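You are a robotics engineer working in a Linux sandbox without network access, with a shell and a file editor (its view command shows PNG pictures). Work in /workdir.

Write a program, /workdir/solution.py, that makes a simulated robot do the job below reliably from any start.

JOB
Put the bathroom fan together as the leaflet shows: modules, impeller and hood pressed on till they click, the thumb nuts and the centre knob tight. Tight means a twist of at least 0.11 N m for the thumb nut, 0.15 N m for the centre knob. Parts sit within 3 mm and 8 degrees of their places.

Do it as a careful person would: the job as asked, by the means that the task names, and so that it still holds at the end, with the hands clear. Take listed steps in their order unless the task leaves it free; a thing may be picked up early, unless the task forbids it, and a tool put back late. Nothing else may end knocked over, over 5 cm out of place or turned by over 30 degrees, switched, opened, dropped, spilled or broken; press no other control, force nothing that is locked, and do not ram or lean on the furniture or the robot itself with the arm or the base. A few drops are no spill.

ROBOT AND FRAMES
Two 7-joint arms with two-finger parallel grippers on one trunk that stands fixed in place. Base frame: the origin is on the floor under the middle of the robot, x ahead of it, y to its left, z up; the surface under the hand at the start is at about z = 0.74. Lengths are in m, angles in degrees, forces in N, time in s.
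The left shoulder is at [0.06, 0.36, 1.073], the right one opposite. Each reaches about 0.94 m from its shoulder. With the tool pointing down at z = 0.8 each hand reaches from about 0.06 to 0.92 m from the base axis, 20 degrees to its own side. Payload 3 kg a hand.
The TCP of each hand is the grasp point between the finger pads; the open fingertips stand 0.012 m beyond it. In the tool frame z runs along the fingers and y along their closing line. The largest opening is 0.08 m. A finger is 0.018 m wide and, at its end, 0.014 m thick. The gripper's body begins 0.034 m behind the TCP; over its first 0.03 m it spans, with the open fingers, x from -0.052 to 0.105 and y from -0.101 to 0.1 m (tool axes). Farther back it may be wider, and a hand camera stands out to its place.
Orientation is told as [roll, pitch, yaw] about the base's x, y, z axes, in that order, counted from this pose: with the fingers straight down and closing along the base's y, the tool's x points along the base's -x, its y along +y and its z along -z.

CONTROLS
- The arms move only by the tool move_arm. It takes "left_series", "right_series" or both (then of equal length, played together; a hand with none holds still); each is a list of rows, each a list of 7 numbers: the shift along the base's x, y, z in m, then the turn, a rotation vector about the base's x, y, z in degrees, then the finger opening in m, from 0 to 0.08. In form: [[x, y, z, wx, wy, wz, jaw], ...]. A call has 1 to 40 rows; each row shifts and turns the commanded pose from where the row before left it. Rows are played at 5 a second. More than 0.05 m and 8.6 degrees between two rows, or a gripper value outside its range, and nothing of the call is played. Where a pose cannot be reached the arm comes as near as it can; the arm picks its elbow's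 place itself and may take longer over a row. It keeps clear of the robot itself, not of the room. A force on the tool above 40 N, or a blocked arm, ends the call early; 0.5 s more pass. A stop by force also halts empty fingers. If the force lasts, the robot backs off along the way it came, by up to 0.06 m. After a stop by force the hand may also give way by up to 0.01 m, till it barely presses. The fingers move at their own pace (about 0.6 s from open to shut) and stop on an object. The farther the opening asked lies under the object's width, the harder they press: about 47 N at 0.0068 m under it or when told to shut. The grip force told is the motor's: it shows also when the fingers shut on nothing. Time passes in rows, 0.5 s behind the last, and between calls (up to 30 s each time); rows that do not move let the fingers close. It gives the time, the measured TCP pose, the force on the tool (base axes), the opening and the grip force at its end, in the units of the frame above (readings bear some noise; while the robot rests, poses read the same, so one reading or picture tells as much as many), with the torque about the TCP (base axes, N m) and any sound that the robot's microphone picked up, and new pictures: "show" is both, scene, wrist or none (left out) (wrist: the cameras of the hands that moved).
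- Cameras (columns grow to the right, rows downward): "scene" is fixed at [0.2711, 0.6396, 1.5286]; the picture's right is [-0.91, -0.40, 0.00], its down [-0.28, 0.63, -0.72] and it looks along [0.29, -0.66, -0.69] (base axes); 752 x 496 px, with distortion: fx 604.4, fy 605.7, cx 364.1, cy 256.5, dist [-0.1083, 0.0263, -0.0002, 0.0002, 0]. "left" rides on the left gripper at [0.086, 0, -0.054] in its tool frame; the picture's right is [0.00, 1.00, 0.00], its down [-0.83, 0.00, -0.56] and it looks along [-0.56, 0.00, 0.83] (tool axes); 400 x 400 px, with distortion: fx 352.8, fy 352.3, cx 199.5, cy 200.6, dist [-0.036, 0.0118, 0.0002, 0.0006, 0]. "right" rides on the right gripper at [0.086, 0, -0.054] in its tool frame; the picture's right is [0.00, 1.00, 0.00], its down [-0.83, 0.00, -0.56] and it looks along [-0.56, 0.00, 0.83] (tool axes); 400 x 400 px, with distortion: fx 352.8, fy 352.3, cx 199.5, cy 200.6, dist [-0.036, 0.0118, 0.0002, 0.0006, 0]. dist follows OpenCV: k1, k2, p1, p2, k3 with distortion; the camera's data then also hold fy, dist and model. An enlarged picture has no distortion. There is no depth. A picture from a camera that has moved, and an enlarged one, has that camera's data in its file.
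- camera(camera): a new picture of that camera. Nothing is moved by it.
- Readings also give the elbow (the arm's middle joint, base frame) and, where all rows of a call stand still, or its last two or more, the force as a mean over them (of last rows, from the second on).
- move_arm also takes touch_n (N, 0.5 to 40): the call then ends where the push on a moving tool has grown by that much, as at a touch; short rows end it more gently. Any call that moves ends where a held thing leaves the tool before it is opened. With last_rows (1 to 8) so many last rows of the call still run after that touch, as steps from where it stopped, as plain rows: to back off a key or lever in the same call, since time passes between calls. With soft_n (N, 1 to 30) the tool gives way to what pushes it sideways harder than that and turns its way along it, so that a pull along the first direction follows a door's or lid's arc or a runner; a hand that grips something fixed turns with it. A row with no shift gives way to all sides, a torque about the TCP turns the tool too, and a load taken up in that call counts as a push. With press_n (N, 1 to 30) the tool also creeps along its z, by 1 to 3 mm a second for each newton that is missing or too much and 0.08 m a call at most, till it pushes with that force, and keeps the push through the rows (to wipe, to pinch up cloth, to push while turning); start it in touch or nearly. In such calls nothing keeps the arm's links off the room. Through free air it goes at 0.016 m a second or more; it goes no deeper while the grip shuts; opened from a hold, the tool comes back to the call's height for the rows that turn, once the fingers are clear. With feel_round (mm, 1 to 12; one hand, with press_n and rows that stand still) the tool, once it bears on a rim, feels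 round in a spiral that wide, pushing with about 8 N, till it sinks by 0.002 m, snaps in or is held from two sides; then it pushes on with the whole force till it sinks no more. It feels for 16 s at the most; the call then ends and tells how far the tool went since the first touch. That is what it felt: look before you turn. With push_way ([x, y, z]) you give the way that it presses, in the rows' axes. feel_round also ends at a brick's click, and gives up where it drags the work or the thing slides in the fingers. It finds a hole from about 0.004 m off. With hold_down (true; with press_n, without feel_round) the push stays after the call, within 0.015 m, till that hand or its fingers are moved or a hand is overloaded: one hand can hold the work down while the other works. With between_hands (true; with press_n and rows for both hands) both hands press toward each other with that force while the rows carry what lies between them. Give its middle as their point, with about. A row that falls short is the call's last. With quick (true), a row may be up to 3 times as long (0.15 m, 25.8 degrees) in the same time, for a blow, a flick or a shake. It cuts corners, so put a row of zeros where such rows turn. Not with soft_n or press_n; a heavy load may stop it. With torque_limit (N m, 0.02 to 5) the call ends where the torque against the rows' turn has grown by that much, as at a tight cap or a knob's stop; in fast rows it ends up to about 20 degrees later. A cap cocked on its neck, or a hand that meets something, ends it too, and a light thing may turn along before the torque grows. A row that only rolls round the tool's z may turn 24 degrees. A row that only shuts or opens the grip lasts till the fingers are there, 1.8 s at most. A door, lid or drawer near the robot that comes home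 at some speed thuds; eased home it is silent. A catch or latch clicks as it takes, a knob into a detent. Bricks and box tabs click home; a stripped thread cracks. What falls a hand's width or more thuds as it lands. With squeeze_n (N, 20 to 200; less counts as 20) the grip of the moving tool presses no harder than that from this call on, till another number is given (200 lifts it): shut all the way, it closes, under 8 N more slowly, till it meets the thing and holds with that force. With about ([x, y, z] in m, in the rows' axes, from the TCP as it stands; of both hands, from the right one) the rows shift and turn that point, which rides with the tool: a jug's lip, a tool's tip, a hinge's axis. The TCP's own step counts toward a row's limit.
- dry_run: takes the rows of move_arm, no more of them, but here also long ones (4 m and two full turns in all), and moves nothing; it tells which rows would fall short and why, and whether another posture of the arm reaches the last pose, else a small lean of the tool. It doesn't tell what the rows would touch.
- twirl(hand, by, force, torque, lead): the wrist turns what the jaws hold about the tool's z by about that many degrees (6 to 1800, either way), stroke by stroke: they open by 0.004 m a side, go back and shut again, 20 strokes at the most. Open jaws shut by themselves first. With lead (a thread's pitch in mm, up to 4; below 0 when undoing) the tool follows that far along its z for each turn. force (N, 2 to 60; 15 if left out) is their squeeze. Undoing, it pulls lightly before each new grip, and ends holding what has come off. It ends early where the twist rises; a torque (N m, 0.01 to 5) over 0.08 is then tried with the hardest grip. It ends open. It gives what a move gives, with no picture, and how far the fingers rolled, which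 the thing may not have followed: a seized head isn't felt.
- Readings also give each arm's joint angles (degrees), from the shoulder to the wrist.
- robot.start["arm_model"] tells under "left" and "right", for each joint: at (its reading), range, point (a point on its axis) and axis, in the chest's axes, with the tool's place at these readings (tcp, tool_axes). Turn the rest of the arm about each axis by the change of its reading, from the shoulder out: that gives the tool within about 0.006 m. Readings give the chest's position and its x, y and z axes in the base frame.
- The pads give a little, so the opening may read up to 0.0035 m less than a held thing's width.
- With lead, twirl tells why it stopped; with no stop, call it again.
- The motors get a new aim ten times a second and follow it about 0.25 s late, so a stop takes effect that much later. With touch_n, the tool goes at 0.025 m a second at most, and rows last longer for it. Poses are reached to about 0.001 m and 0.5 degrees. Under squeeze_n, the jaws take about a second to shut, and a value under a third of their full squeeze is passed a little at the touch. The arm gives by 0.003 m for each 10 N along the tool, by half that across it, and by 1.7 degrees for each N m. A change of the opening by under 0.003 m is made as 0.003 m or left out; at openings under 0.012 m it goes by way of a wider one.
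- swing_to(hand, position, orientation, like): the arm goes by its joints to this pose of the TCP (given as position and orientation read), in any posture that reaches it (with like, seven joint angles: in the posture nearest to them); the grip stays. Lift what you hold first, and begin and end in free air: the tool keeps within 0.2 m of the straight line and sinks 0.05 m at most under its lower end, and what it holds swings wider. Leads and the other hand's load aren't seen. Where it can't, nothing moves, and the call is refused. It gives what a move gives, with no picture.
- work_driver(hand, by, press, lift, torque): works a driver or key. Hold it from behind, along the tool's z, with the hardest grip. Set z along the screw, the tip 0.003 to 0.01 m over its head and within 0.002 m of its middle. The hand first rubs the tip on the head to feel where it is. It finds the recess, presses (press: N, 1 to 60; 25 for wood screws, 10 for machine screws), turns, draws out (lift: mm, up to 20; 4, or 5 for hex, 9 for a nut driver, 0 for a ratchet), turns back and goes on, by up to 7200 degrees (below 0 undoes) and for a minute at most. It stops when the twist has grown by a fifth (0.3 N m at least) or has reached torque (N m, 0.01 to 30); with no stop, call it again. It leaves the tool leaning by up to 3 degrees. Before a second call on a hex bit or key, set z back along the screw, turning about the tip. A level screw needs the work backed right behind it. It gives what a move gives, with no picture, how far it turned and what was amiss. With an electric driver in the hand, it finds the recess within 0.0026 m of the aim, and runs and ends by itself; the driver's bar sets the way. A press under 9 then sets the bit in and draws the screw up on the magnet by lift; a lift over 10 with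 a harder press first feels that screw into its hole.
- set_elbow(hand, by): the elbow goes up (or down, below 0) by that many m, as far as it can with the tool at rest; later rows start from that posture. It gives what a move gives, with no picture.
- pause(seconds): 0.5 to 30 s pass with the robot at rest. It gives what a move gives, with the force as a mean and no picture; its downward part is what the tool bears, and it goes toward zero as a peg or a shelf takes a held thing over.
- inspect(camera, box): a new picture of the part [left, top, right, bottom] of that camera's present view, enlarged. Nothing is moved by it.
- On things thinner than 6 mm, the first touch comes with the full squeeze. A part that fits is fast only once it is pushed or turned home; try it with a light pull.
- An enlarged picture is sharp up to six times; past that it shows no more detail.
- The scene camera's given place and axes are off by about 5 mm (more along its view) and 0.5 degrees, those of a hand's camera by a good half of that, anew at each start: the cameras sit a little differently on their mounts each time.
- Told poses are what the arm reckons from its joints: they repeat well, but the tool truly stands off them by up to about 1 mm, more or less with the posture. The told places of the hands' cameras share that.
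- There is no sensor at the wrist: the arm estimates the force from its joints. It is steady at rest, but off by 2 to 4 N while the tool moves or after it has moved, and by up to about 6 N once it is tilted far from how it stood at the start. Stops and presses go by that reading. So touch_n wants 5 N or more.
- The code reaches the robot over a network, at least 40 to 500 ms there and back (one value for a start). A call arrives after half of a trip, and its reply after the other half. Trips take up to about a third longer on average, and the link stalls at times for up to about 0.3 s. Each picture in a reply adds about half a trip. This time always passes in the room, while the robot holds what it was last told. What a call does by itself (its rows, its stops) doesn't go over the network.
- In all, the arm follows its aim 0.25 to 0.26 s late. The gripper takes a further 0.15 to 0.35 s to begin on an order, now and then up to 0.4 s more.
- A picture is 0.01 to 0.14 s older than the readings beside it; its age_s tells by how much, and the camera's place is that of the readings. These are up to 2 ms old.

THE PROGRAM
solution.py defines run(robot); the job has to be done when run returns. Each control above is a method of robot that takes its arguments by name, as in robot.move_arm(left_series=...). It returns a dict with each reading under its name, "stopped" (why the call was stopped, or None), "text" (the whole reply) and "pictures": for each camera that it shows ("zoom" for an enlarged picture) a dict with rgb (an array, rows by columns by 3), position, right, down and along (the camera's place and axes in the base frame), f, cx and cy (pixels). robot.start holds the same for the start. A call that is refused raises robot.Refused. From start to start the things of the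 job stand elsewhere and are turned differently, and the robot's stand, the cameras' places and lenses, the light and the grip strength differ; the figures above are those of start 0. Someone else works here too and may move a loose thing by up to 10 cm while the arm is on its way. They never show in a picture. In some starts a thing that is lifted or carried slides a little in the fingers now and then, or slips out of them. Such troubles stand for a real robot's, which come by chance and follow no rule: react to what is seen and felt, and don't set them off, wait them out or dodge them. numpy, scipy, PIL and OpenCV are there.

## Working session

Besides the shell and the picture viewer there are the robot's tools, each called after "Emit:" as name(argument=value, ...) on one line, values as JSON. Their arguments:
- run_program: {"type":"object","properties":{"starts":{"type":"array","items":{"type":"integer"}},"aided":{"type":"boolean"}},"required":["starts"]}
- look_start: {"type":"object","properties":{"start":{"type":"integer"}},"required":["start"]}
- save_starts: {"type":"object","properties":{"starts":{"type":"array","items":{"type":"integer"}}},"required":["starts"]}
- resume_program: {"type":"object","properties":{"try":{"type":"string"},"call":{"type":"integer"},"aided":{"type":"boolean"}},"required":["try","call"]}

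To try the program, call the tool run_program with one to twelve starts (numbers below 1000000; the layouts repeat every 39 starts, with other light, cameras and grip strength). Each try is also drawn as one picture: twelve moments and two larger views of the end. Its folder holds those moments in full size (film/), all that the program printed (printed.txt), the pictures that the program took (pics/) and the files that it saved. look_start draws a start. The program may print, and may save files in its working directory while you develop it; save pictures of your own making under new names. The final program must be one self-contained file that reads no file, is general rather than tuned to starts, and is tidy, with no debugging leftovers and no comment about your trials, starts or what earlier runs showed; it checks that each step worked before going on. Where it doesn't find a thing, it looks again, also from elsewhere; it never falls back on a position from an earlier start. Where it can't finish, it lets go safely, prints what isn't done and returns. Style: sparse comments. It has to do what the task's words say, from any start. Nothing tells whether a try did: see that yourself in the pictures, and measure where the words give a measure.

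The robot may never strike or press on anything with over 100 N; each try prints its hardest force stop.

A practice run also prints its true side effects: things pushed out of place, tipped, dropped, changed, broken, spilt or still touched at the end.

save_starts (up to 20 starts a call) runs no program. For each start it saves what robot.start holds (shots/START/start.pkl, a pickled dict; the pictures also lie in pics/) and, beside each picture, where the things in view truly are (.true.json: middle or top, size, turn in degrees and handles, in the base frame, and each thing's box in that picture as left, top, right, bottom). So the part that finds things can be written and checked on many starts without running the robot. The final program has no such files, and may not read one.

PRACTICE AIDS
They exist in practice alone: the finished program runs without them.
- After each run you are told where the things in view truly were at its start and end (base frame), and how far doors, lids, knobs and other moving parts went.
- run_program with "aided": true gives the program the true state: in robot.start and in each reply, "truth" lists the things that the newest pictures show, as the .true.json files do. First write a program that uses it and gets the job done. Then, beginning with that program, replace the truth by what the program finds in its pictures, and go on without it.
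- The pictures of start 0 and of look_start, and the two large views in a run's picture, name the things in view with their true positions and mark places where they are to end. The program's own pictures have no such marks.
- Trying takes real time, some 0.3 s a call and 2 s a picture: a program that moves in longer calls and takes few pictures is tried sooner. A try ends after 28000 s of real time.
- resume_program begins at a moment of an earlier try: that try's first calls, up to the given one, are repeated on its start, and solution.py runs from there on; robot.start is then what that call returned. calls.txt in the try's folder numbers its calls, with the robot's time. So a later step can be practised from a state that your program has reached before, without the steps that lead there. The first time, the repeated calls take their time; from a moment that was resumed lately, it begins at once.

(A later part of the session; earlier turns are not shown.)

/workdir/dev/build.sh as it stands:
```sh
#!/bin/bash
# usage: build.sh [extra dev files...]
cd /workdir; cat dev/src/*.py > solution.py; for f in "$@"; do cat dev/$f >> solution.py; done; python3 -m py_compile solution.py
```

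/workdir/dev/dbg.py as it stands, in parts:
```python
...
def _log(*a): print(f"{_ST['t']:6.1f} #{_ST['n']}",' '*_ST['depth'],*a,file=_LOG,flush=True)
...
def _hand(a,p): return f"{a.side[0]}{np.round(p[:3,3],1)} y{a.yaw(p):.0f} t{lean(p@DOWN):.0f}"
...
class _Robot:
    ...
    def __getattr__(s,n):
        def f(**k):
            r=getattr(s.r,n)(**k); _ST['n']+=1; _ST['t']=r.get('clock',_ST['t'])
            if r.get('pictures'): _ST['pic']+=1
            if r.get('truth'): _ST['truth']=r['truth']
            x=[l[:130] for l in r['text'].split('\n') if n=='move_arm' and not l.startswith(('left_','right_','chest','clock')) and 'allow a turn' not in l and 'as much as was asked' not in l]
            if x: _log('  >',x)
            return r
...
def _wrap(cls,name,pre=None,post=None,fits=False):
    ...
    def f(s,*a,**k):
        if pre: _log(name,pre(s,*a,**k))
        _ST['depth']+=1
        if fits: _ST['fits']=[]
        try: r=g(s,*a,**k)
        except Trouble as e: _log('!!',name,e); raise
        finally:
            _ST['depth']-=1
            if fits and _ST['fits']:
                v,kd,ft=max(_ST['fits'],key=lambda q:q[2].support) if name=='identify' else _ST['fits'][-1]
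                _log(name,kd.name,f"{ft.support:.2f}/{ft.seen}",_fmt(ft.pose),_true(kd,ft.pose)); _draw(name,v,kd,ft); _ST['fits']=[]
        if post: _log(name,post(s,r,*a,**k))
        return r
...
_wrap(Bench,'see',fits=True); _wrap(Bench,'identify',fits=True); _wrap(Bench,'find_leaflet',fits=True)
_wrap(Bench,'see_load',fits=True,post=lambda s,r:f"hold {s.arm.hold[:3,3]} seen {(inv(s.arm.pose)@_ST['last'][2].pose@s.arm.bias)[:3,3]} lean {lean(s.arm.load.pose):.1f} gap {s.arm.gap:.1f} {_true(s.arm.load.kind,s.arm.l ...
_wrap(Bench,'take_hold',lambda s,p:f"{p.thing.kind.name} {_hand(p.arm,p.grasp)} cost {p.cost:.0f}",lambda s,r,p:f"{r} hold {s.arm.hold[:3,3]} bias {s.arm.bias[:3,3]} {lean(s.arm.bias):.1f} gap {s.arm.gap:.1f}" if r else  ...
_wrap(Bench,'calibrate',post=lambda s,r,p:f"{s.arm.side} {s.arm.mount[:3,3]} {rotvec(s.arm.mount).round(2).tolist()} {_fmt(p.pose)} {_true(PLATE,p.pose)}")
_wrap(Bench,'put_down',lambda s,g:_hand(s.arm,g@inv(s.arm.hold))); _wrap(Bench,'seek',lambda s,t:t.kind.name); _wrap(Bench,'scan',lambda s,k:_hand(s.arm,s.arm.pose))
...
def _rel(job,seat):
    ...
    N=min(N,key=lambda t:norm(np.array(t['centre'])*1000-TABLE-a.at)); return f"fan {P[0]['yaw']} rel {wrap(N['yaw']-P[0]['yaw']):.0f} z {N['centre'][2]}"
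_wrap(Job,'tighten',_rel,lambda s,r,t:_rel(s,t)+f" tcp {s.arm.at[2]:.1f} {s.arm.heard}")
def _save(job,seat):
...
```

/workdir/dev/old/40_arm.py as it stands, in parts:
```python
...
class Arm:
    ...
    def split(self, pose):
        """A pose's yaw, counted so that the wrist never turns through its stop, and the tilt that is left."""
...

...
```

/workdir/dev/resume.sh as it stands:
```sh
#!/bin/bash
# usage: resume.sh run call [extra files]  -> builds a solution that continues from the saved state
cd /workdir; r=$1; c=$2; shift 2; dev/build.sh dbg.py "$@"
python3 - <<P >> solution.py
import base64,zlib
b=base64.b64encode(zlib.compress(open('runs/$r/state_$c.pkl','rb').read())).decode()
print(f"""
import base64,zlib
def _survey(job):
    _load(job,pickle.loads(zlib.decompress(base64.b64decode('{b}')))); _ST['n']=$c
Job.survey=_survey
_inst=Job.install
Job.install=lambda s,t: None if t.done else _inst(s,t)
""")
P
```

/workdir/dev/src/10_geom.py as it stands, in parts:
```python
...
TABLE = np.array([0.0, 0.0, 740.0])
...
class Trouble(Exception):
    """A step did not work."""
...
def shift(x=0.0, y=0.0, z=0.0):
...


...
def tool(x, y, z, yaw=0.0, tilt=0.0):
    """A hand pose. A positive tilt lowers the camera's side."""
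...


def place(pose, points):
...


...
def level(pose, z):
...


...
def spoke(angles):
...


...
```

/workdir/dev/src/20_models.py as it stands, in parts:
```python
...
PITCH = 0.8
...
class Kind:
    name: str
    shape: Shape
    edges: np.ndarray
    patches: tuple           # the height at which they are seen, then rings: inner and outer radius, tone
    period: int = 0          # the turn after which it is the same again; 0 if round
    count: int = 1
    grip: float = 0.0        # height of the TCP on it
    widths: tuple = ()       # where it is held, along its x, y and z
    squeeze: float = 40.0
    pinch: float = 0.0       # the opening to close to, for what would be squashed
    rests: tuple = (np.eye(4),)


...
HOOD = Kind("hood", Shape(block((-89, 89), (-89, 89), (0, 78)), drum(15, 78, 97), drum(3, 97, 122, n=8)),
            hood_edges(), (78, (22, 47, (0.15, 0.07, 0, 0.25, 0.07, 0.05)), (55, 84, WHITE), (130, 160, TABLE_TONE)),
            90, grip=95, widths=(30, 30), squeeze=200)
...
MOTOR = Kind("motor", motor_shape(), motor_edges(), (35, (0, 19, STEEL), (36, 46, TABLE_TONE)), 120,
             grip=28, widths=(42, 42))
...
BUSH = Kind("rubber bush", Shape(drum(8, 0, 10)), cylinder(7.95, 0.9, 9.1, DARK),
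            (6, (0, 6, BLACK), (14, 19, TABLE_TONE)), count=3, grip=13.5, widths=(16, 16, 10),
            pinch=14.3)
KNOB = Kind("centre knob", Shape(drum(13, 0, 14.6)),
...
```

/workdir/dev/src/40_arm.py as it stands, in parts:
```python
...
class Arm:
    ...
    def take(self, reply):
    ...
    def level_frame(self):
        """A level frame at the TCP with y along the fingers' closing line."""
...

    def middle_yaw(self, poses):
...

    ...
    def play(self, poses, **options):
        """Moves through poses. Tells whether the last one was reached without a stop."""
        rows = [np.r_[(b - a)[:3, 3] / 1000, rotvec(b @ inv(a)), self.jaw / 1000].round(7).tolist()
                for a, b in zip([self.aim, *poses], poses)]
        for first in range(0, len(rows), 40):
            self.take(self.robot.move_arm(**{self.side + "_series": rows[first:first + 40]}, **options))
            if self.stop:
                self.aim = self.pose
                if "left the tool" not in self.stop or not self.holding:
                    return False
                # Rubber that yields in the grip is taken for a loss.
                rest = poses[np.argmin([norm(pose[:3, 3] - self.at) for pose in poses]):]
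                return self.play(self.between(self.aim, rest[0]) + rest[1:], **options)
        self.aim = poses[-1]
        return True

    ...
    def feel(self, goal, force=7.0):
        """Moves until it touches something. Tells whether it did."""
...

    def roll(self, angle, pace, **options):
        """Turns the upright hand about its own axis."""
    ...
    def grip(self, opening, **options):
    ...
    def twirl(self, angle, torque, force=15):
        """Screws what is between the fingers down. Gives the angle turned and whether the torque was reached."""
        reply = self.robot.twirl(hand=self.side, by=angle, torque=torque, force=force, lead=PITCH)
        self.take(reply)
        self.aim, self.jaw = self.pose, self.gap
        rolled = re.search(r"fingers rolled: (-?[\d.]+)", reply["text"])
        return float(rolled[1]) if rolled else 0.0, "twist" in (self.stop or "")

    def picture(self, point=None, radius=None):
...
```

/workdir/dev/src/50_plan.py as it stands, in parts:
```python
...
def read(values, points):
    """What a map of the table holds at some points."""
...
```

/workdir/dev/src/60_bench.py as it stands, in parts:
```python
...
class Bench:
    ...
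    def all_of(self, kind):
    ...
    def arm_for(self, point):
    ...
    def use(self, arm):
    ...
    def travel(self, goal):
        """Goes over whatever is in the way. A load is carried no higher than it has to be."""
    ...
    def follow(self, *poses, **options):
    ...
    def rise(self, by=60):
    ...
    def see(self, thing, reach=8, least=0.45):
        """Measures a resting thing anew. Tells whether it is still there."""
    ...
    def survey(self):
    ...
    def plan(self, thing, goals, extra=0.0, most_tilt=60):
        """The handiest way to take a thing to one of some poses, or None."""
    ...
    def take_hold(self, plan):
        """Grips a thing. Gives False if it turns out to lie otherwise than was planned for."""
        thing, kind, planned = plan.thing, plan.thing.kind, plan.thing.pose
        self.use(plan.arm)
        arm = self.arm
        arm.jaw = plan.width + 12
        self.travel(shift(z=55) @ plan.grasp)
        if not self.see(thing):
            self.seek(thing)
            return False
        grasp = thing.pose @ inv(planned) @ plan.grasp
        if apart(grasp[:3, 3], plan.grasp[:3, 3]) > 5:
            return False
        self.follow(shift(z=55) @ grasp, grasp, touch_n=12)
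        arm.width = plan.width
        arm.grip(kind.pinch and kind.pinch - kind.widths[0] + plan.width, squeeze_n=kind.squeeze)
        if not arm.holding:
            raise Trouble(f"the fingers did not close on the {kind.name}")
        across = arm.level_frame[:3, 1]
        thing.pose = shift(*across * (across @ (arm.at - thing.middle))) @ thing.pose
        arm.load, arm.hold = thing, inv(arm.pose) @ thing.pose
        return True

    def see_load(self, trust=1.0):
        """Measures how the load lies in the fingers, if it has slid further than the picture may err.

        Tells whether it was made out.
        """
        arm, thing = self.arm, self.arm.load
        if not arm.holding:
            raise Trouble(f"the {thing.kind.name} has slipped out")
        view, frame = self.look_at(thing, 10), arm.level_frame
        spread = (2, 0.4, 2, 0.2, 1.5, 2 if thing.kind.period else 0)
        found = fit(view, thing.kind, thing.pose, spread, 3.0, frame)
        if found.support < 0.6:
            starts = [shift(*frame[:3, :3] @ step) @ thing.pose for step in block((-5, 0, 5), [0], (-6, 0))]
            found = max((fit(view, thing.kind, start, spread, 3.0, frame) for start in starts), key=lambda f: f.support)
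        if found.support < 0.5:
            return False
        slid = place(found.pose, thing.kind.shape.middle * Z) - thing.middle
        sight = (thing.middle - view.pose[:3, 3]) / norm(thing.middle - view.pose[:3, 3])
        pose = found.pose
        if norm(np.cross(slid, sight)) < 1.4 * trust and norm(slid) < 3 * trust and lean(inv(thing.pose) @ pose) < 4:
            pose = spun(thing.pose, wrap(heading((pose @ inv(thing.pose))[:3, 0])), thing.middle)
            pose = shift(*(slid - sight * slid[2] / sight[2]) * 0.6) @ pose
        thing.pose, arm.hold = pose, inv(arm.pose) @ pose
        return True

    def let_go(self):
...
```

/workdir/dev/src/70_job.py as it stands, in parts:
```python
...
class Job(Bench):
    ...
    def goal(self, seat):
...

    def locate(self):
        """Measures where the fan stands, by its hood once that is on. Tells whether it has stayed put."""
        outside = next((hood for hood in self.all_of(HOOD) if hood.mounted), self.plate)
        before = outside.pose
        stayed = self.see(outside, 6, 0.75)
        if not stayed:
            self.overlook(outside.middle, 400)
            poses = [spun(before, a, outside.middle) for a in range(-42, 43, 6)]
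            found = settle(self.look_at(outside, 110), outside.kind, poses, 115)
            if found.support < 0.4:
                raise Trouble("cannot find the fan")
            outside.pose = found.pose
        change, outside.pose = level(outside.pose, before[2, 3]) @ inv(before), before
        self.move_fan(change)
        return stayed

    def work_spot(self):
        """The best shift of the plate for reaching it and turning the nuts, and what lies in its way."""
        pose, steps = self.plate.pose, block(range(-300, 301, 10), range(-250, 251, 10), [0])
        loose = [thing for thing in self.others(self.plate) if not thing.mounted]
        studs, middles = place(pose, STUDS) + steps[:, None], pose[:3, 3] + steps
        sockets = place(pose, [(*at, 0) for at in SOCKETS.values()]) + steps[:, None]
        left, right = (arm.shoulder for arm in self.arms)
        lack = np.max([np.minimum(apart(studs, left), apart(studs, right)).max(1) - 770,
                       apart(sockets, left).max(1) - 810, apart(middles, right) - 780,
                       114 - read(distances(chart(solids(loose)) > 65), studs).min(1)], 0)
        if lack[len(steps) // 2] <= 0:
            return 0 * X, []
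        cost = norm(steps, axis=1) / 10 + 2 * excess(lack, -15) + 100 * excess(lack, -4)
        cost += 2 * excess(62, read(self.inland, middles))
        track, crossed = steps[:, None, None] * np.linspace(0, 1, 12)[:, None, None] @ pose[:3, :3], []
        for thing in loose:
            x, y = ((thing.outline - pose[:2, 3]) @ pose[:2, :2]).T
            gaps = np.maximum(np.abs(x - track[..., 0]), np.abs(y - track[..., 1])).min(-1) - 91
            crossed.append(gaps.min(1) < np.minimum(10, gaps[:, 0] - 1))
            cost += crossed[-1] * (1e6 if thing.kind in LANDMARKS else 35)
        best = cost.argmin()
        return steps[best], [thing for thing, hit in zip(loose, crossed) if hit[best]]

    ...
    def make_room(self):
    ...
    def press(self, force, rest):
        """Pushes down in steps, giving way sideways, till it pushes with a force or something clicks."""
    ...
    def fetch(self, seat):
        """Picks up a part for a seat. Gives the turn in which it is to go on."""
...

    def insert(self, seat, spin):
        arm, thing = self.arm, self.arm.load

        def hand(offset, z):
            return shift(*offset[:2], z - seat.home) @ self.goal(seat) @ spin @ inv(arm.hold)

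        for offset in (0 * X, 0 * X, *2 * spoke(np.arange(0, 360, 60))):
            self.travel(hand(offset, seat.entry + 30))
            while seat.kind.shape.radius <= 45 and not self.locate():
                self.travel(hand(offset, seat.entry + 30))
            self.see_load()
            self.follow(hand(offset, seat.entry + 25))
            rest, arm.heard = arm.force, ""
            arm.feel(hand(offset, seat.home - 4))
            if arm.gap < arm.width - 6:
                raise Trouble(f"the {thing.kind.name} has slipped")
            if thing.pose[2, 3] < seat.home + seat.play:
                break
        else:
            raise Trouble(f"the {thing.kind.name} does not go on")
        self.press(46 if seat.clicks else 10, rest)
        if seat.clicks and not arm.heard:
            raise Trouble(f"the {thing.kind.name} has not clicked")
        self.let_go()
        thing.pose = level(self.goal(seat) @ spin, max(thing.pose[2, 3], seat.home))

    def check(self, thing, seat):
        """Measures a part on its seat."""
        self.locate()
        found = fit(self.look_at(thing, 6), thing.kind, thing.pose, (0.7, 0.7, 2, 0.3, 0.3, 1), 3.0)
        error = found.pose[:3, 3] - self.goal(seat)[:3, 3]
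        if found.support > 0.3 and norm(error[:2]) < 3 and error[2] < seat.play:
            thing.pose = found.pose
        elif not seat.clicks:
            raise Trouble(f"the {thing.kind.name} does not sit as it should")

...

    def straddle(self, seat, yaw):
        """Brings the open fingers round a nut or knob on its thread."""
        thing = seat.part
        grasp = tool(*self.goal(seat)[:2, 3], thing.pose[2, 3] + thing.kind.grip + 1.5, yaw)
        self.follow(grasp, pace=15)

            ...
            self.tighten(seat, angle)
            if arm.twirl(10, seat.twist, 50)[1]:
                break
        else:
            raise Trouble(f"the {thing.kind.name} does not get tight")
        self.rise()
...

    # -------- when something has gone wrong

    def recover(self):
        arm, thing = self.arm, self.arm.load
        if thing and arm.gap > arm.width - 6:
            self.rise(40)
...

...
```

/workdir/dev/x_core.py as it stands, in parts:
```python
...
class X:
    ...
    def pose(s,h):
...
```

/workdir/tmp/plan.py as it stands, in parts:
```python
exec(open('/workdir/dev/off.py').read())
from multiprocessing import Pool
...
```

```bash
cd /workdir && python3 - <<'P'
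def sub(f,a,b,n=1):
    p='dev/'+f; s=open(p).read(); assert s.count(a)>=1,(f,a); open(p,'w').write(s.replace(a,b) if n==0 else s.replace(a,b,n))
def between(f,a,b,new):
    p='dev/'+f; s=open(p).read(); i=s.index(a); j=s.index(b,i+1) if b else len(s); open(p,'w').write(s[:i]+new+s[j:])
sub('src/40_arm.py','''        return float(rolled[1]) if rolled else 0.0, "twist" in (self.stop or "")
''','''        reached = "twist" in (self.stop or "")
        self.play([shift(z=25) @ self.aim])
        self.roll(-self.sign * (self.joints[6] + 45), 20)
        return float(rolled[1]) if rolled else 0.0, reached
''')
sub('src/40_arm.py','''"""Screws what is between the fingers down. Gives the angle turned and whether the torque was reached."""''','''"""Screws down what is between the fingers, and backs off. Gives the angle and whether the torque was met."""''')
J='src/70_job.py'
sub(J,"def locate(self):","def locate(self, least=0.75):")
sub(J,"self.see(outside, 6, 0.75)","self.see(outside, 6, least)")
sub(J,'''    def work_spot(self):''','''    def approach(self, pose):
        """Goes to pose(), which depends on where the fan stands, and measures the fan from there."""
        for least in (0.75, 0.45):
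            self.travel(pose())
            if self.locate(least):
                return
        raise Trouble("cannot make the fan out")

    def work_spot(self):''')
between(J,"    def insert(","    def check(",'''    def insert(self, seat, spin):
        arm, thing = self.arm, self.arm.load
        bulky = seat.kind.shape.radius > 45

        def hand(z):
            return shift(*offset[:2], z - seat.home) @ self.goal(seat) @ spin @ inv(arm.hold)

        for misses, offset in enumerate((0 * X, 0 * X, *1.5 * spoke(np.arange(0, 360, 90)))):
            if bulky:
                self.travel(hand(seat.entry + 20))
            else:
                self.approach(lambda: hand(seat.entry + 20))
            if not self.see_load(0 if misses else 1) and misses:
                raise Trouble(f"the {thing.kind.name} has slipped")
            self.follow(hand(seat.entry + 18))
            rest, arm.heard = arm.force, ""
            arm.feel(hand(seat.home - 4))
            if thing.pose[2, 3] < seat.home + seat.play:
                break
        else:
            raise Trouble(f"the {thing.kind.name} does not go on")
        self.press(46 if seat.clicks else 10, rest)
        if not arm.holding or thing.pose[2, 3] < seat.home - 7:
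            raise Trouble(f"the {thing.kind.name} has missed its seat")
        if seat.clicks and not arm.heard:
            raise Trouble(f"the {thing.kind.name} has not clicked")
        self.let_go()
        thing.pose = level(self.goal(seat) @ spin, max(thing.pose[2, 3], seat.home))

''')
between(J,"    def straddle(","    # -------- when something",'''    def straddle(self, seat):
        """Brings the open fingers round a nut or knob on its thread."""
        arm, thing = self.arm, seat.part
        arm.width = thing.kind.widths[0]
        arm.jaw = arm.width + 9

        def hand(above):
            at = (*self.goal(seat)[:2, 3], thing.pose[2, 3] + thing.kind.grip + above)
            return tool(*at, arm.middle_yaw(shift(*at)))

        self.approach(lambda: hand(40))
        self.follow(hand(30), hand(1.5), touch_n=12)

    def tighten(self, seat, angle):
        """Turns on while pressing down, which keeps the fan from turning along."""
        arm = self.arm
        rest, arm.heard = arm.force, ""
        arm.grip(0, squeeze_n=200)
        if not arm.holding:
            raise Trouble(f"the fingers did not close on the {seat.kind.name}")
        self.press(16, rest)
        arm.roll(-angle, 4)
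        arm.play([arm.pose])
        arm.grip(arm.width + 9)

    def screw(self, seat):
        thing = seat.part
        self.use(self.arm_for(thing.middle))
        for _ in range(8):
            self.straddle(seat)
            rolled, seated = self.arm.twirl(800, 0.06)
            thing.pose = level(thing.pose, max(seat.home, thing.pose[2, 3] - PITCH * rolled / 360))
            if seated:
                break
        else:
            raise Trouble(f"the {thing.kind.name} does not draw in")
        for angle in (16, 10, 6):
            self.straddle(seat)
            self.tighten(seat, angle)
            if self.arm.twirl(10, seat.twist, 50)[1]:
                break
        else:
            raise Trouble(f"the {thing.kind.name} does not get tight")
        self.rise(35)
        self.check(thing, seat)

''')
sub(J,"if thing and arm.gap > arm.width - 6:","if thing and arm.holding:")
sub('src/20_models.py',"            pinch=14.3)","            squeeze=20, pinch=13.5)")
D='dbg.py'
between(D,"_wrap(Bench,'see_load'","_wrap(Bench,'calibrate'",'''def _tf(a,kind,pose):
    c=[t for t in _ST['truth'] if t['name'].replace('fan ','')==kind.name]
    if not c: return ''
    m=place(pose,kind.shape.middle*Z); t=min(c,key=lambda t:norm(np.array(t['centre'])*1000-TABLE-m)); q=np.array(t['centre'])*1000-TABLE
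    if kind is MOTOR: q=q-14*spoke(t['yaw']+90)
    return np.round((m-q-_ST.get('perr',0)*np.array([1,1,0]))@a.level_frame[:3,:3],1)
def _pre_load(s,*a): _ST['prior']=s.arm.load.pose; return ''
_wrap(Bench,'see_load',_pre_load,fits=True,post=lambda s,r,*a:f"{r} ERR {s.arm.load.kind.name.split()[-1]} prior{_tf(s.arm,s.arm.load.kind,_ST['prior'])} raw{_tf(s.arm,s.arm.load.kind,_ST['last'][2].pose)} used{_tf(s.arm,s.arm.load.kind,s.arm.load.pose)} hold {s.arm.hold[:3,3]} gap {s.arm.gap:.1f}")
_wrap(Bench,'take_hold',lambda s,p:f"{p.thing.kind.name} {_hand(p.arm,p.grasp)} cost {p.cost:.0f}",lambda s,r,p:f"{r} hold {s.arm.hold[:3,3]} gap {s.arm.gap:.1f} J{s.arm.joints.round().astype(int)}" if r else r,True)
def _perr(s,r,*a):
    o=next((h for h in s.all_of(HOOD) if h.mounted),s.plate); c=[t for t in _ST['truth'] if o.kind.name in t['name']]
    if c: _ST['perr']=o.pose[:3,3]-(np.array(c[0]['centre'])*1000-TABLE)
    return f"{r} J{s.arm.joints.round().astype(int)}"
_wrap(Job,'locate',post=_perr)
''')
sub(D,"        if pre: _log(name,pre(s,*a,**k))","        if pre and (m:=pre(s,*a,**k)): _log(name,m)")
sub(D,"not l.startswith(('left_','right_','chest','clock'))","not l.startswith(('left_','right_','chest','clock','stops so far'))")
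sub(D,"_wrap(Job,'tighten',_rel,lambda s,r,t:_rel(s,t)","_wrap(Job,'tighten',lambda s,t,a:_rel(s,t),lambda s,r,t,a:_rel(s,t)")
P
cat > dev/t7.py <<'P'

# bush experiments
_V=[(0,2.5),(13.5,2.5),(0,0)]
_ins=Job.install
def _t(job,seat):
    if not _V: raise Trouble('end') if False else SystemExit
    pinch,off=_V.pop(0); BUSH.pinch=pinch
    job.make_room(); spin=job.fetch(seat); arm=job.arm; thing=arm.load
    hand=lambda z,o=0: shift(o*0.6,o*0.8,z-seat.home)@job.goal(seat)@spin@inv(arm.hold)
    job.approach(lambda:hand(seat.entry+20)); job.see_load()
    job.follow(hand(seat.entry+18,off)); rest=arm.force
    arm.feel(hand(seat.home-4,off))
    if thing.pose[2,3]>seat.home+seat.play:
        r=arm.robot.move_arm(**{arm.side+'_series':[[0,0,0,0,0,0,arm.jaw/1000]]*2},press_n=9,feel_round=4)
        arm.take(r); arm.aim=arm.pose; _log('FR',arm.at,thing.pose[:3,3]-job.goal(seat)[:3,3],arm.gap,[l for l in r['text'].split('\n') if not l.startswith(('left_','right_','chest'))])
    job.see_load(); job.let_go(); thing.pose=job.goal(seat); thing.mounted=True
    try: job.check(thing,seat)
    except Trouble: pass
def run(robot):
    job=Job(_Robot(robot)); job.survey()
    try:
        for s in job.seats[:3]: _t(job,s)
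    except BaseException: _log(traceback.format_exc())
P
dev/resume.sh 030_start6 57 t7.py; ls runs/030_start6/state*|head -3
```

```text
runs/030_start6/state_150.pkl
runs/030_start6/state_173.pkl
runs/030_start6/state_180.pkl
```

Emit:
resume_program(try="030_start6", call=57, aided=true)

```text
start 6: the program ran to its end; ended at 160 s after 50 calls; force stops 0; side effects: none; picture: runs/031_start6/film.png
truly, at the start (base frame, m): fan back plate middle [0.643, 0.025, 0.758], turned -93.0 degrees; rubber bush middle [0.552, 0.172, 0.745], turned 171.0 degrees; rubber bush middle [0.803, 0.214, 0.745], turned -130.0 degrees; rubber bush middle [0.713, 0.2, 0.745], turned -113.0 degrees; fan motor middle [0.538, 0.278, 0.769], turned 96.0 degrees; capacitor middle [0.651, 0.21, 0.757], turned 86.0 degrees; filter mat middle [0.545, -0.361, 0.748], turned 94.0 degrees; front disc middle [0.537, -0.173, 0.748], turned -179.0 degrees; thumb nut middle [0.768, 0.342, 0.746], turned -21.0 degrees; thumb nut middle [0.793, 0.057, 0.746], turned 162.0 degrees; thumb nut middle [0.81, 0.399, 0.746], turned -9.0 degrees; impeller middle [0.57, 0.498, 0.753], turned 153.0 degrees; timer module middle [0.705, 0.277, 0.751], turned -166.0 degrees; humidity module middle [0.761, 0.466, 0.751], turned -84.0 degrees; fan hood middle [0.741, -0.222, 0.801], turned -87.0 degrees; centre knob middle [0.496, -0.048, 0.749], turned 129.0 degrees
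truly, at the end (base frame, m): fan back plate middle [0.65, 0.02, 0.758], turned -94.0 degrees; rubber bush middle [0.625, 0.07, 0.755], turned -179.0 degrees; rubber bush middle [0.619, -0.026, 0.755], turned 178.0 degrees; rubber bush middle [0.682, 0.04, 0.751], turned -139.0 degrees; fan motor middle [0.538, 0.278, 0.769], turned 96.0 degrees; capacitor middle [0.651, 0.21, 0.757], turned 86.0 degrees; filter mat middle [0.545, -0.361, 0.748], turned 94.0 degrees; front disc middle [0.537, -0.173, 0.748], turned -179.0 degrees; thumb nut middle [0.768, 0.342, 0.746], turned -21.0 degrees; thumb nut middle [0.793, 0.057, 0.746], turned 162.0 degrees; thumb nut middle [0.81, 0.399, 0.746], turned -9.0 degrees; impeller middle [0.57, 0.498, 0.753], turned 153.0 degrees; timer module middle [0.705, 0.277, 0.751], turned -166.0 degrees; humidity module middle [0.761, 0.466, 0.751], turned -84.0 degrees; fan hood middle [0.741, -0.222, 0.801], turned -87.0 degrees; centre knob middle [0.496, -0.048, 0.749], turned 129.0 degrees
```

```bash
cd /workdir && cut -c1-420 runs/031_start6/log.txt
```

```text
   0.0 #57  take_hold rubber bush l[712.8 200.8  13.5] y-60 t0 cost 16
  79.4 #60   see rubber bush 1.00/58 [712.5 199.6  -0. ] y0 l0 err[-0.5 -0.4 -0. ] tilt0
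  84.7 #62  take_hold True hold [-0.6  0.  13.6] gap 13.3 J[ 26  50 -14  95  18  37 -57]
  87.5 #64   see back plate 0.98/197 [642.6  24.5   0. ] y-93 l0 err[-0.4 -0.5  0.5] tilt0
  87.5 #64  locate True J[ 41  51 -16  83  17  49 -29]
  87.5 #65  see_load rubber bush 0.60/30 [697.4  21.8  57.2] y12 l1 err[0.3 0.9 0.2] tilt0
  87.5 #65  see_load True ERR bush prior[ 0.1  1.7 -0.4] raw[-0.5  1.5  0.2] used[ 0.2  1.6 -0.4] hold [-0.8 -0.1 13.6] gap 13.3
  91.5 #67  feel True z 50.1 part 36.5 F[-0.2  1.1 -0.8] gap 13.3
 108.7 #68    > ['the left tool went since the first touch: [0.001, 0.0, -0.0027]']
 108.7 #68  FR [700.5  24.   47.4] [ 3.6  1.9 23.8] 12.5 ['clock: 108.7', "left joints allow a turn about the tool's z of: [210.0, -160.0]", 'the left tool went since the first touch: [0.001, 0.0, -0.0027]']
 108.7 #69  see_load rubber bush 0.44/25 [704.4  19.8  34. ] y12 l0 err[ 3.3 -3.2 -2. ] tilt13
 108.7 #69  see_load False ERR bush prior[-0.3  0.9 -2.2] raw[ 4.5  1.  -2. ] used[-0.3  0.9 -2.2] hold [-0.8 -0.1 13.6] gap 12.5
 112.2 #73    see back plate 0.98/231 [649.6  21.9   0. ] y-94 l0 err[-0.4 -0.1  0.5] tilt0
 112.2 #73   locate True J[ 41  47 -16  84  16  50 -29]
 112.2 #74   !! check the rubber bush does not sit as it should
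 112.2 #74  check rubber bush 0.19/59 [705.1  18.7  10. ] y-94 l0 err[ 23.1 -23.3   4. ] tilt90
 112.2 #74  take_hold rubber bush l[551.9 172.8  13.5] y-60 t0 cost 0
 115.9 #76   see rubber bush 1.00/58 [551.6 171.7  -0. ] y0 l0 err[-0.4 -0.3 -0. ] tilt0
 120.6 #78  take_hold True hold [-0.4  0.1 12.5] gap 14.4 J[ 35  33 -12 128  19  21 -52]
 123.0 #80   see back plate 0.97/202 [649.4  22.    0. ] y-94 l0 err[-0.6  0.   0.5] tilt0
 123.0 #80  locate True J[ 40  38 -14 107  14  38 -46]
 123.0 #81  see_load rubber bush 0.65/34 [624.9  70.6  56.7] y-4 l1 err[-0.1 -0.3 -0.3] tilt0
 123.0 #81  see_load True ERR bush prior[ 0.3  0.6 -0.4] raw[ 0.5  0.3 -0.3] used[ 0.5  0.4 -0.4] hold [-0.6 -0.1 12.5] gap 14.4
 126.8 #83  feel True z 49.1 part 36.6 F[0.3 0.7 0.5] gap 14.4
 135.1 #84    > ['the left tool went since the first touch: [-0.0032, -0.0005, -0.0106]', 'stopped in row 2 (left hand): it sank and bears again, or is held from two sides; the commanded pose is now the measured one']
 135.1 #84  FR [623.9  73.2  38.8] [-1.2  1.2 16.3] 14.8 ['clock: 135.1', "left joints allow a turn about the tool's z of: [200.0, -190.0]", 'the left tool went since the first touch: [-0.0032, -0.0005, -0.0106]', 'stopped in row 2 (left hand): it sank and bears again, or is held from two sides; the commanded pose is now the measured one']
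 135.1 #85  see_load rubber bush 0.25/36 [627.   66.9  27.9] y-4 l1 err[ 3.  -5.1 -5.1] tilt36
 135.1 #85  see_load False ERR bush prior[-0.3  0.8 -6.7] raw[ 6.1  1.  -5.1] used[-0.3  0.8 -6.7] hold [-0.6 -0.1 12.5] gap 14.8
 138.1 #89    see back plate 0.95/310 [649.7  20.1   0. ] y-93 l0 err[-0.3  0.1  0.5] tilt0
 138.1 #89   locate True J[ 40  34 -14 108  12  40 -45]
 138.1 #90   !! check the rubber bush does not sit as it should
 138.1 #90  check rubber bush 0.19/54 [625.8  69.3  10.1] y-93 l0 err[  1.8  -2.7 -22.9] tilt36
 138.1 #90  take_hold rubber bush l[803.3 215.   14.2] y-20 t5 cost 2
 142.0 #92   see rubber bush 1.00/58 [803.  213.8  -0. ] y0 l0 err[ 0.  -0.2 -0. ] tilt0
 146.8 #94  take_hold True hold [ 1.2 -0.1 14.6] gap 12.9 J[ 24  63 -18  72  24  44 -21]
 150.4 #96   see back plate 0.96/224 [649.6  19.8   0.1] y-93 l0 err[-0.4 -0.2  0.6] tilt0
 150.4 #96  locate True J[ 43  42 -10  99  15  36 -44]
 150.4 #97  see_load rubber bush 0.64/28 [619.7 -26.2  57.8] y-48 l1 err[-0.3 -0.1  0.8] tilt1
 150.4 #97  see_load True ERR bush prior[-0.2  0.3 -0.1] raw[-0.   0.2  0.8] used[ 0.8  0.2 -0.1] hold [ 0.3 -0.1 14.6] gap 12.5
 156.8 #99  feel True z 24.5 part 9.9 F[-1.2  2.5 -1.2] gap 14.4
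 156.8 #100  see_load rubber bush 0.79/34 [618.5 -25.9  10.3] y-48 l1 err[-0.5  0.2  0.3] tilt0
 156.8 #100  see_load True ERR bush prior[ 0.4  0.6 -0.1] raw[-0.4  0.1  0.3] used[ 0.3  0.3 -0.1] hold [ 0.4 -0.4 14.6] gap 14.4
 160.0 #104    see back plate 0.96/238 [649.4  19.9   0. ] y-93 l0 err[-0.6 -0.1  0.5] tilt0
 160.0 #104   locate True J[ 42  40  -9 100  14  37 -43]
 160.0 #105  check rubber bush 0.98/55 [618.7 -26.4   9.7] y-93 l0 err[-0.3 -0.4 -0.3] tilt0
```

```bash
cd /workdir && ls runs/031_start6/x_*see_load*; python3 mont.py tmp/m.png 3 1.0 runs/031_start6/x_0065_see_load* runs/031_start6/x_0081_see_load* runs/031_start6/x_0097_see_load*; python3 -c "
from PIL import Image; print(Image.open('tmp/m.png').size)"
```

```text
runs/031_start6/x_0065_see_load_bush.jpg
runs/031_start6/x_0069_see_load_bush.jpg
runs/031_start6/x_0081_see_load_bush.jpg
runs/031_start6/x_0085_see_load_bush.jpg
runs/031_start6/x_0097_see_load_bush.jpg
runs/031_start6/x_0100_see_load_bush.jpg
(1200, 400)
```

View /workdir/tmp/m.png

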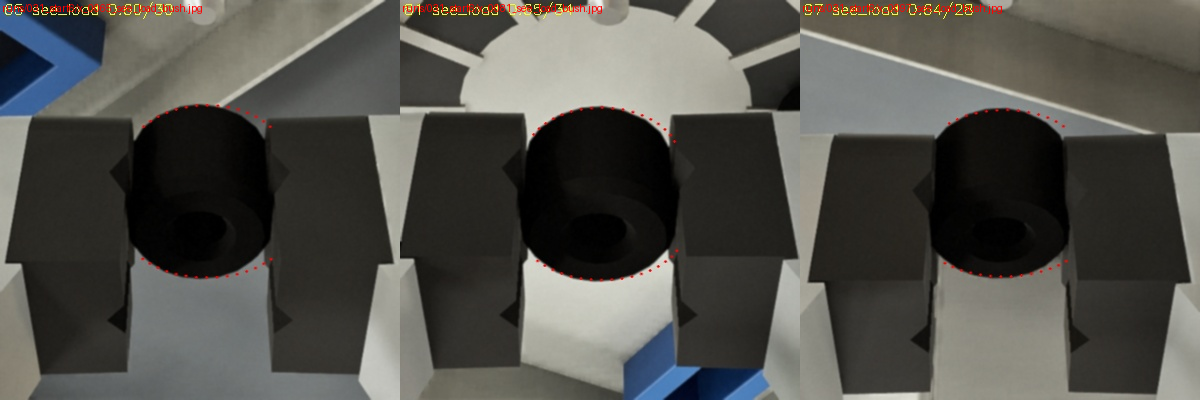

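```bash
cd /workdir && for s in 0 1 2 3 4 6; do d=runs/030_start$s; echo $s $(ls -l --time-style=+%H:%M:%S $d/pics | sed -n '2p;$p' | awk '{print $6}') $(stat -c %y $d/log.txt | cut -c12-19) $(stat -c %y $d/film.png | cut -c12-19) $(tail -1 $d/log.txt); done; nproc; free -g | head -2; df -h . | tail -1; du -sh runs
```

```text
0 00:00:00 00:00:00 15:43:34 00:00:00 1335.4 #469 pictures 177 cpu 25.616230032
1 00:00:00 00:00:00 15:14:05 00:00:00 201.0 #161 pictures 79 cpu 11.540740301
2 00:00:00 00:00:00 15:14:17 00:00:00 227.0 #141 pictures 74 cpu 18.046152574
3 00:00:00 00:00:00 15:13:04 00:00:00 143.5 #104 pictures 55 cpu 10.556291914
4 00:00:00 00:00:00 15:13:12 00:00:00 185.9 #103 pictures 48 cpu 12.637857569
6 00:00:00 00:00:00 15:55:34 00:00:00 1516.1 #584 pictures 197 cpu 22.687613791
2
               total        used        free      shared  buff/cache   available
Mem:               3           0           3           0           0           3
/dev/vda        252G  2.7G   79G   4% /
888M	runs
```

```bash
cd /workdir && cat > dev/ed.py <<'P'
def sub(f,a,b,n=1):
    p='/workdir/dev/'+f; s=open(p).read(); assert s.count(a)>=1,(f,a); open(p,'w').write(s.replace(a,b) if n==0 else s.replace(a,b,n))
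def between(f,a,b,new):
    p='/workdir/dev/'+f; s=open(p).read(); i=s.index(a); j=s.index(b,i+1) if b else len(s); open(p,'w').write(s[:i]+new+s[j:])
G,M,V,A,PL,B,J=['src/'+n+'.py' for n in '10_geom 20_models 30_vision 40_arm 50_plan 60_bench 70_job'.split()]; D='dbg.py'
P
python3 - <<'P'
exec(open('/workdir/dev/ed.py').read())
sub(M,"    pinch: float = 0.0       # the opening to close to, for what would be squashed\n","    soft: bool = False       # goes oval in the grip\n")
sub(M,"squeeze=20, pinch=13.5)","squeeze=20, soft=True)")
sub(B,"arm.grip(kind.pinch and kind.pinch - kind.widths[0] + plan.width, squeeze_n=kind.squeeze)","arm.grip(0, squeeze_n=kind.squeeze)")
sub(B,"spread = (2, 0.4, 2, 0.2, 1.5, 2 if thing.kind.period else 0)","spread = (2, 0 if thing.kind.soft else 0.4, 2, 0.2, 1.5, 2 if thing.kind.period else 0)")
sub(B,"""        if found.support < 0.6:
""","""        if found.support < 0.45:
""")
sub(B,"""        if found.support < 0.5:
            return False
        slid""","""        if found.support < 0.45:
            return False
        slid""")
sub(B,"pose = shift(*(slid - sight * slid[2] / sight[2]) * 0.6) @ pose","pose = shift(*(slid - sight * slid[2] / sight[2]) * (0.6 if found.support > 0.8 else 0.2)) @ pose")
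sub(D,"not l.startswith(('left_','right_','chest','clock','stops so far'))","not l.startswith(('left_','right_','chest','clock','stops so far'))")
sub(A,"                # Rubber that yields","                print('false loss')\n                # Rubber that yields")
P
dev/build.sh dbg.py; OMP_NUM_THREADS=1 timeout 500 python3 tmp/plan.py 0 1 2 3 | cut -c1-200
```

```text
0 4s SLIDE[-30  20]1 [humR33/119] [timL33/114]
1 2s nutL20/38 [humL33/117] [timL33/134]
2 8s [busR0/24] [nutR0/32] SLIDE[-70  40]0 [nutL40/124] [humL0/74] [humL33/131] [timL33/147]
3 3s SLIDE[-20  20]0 [humL33/103] [timL33/105]
```

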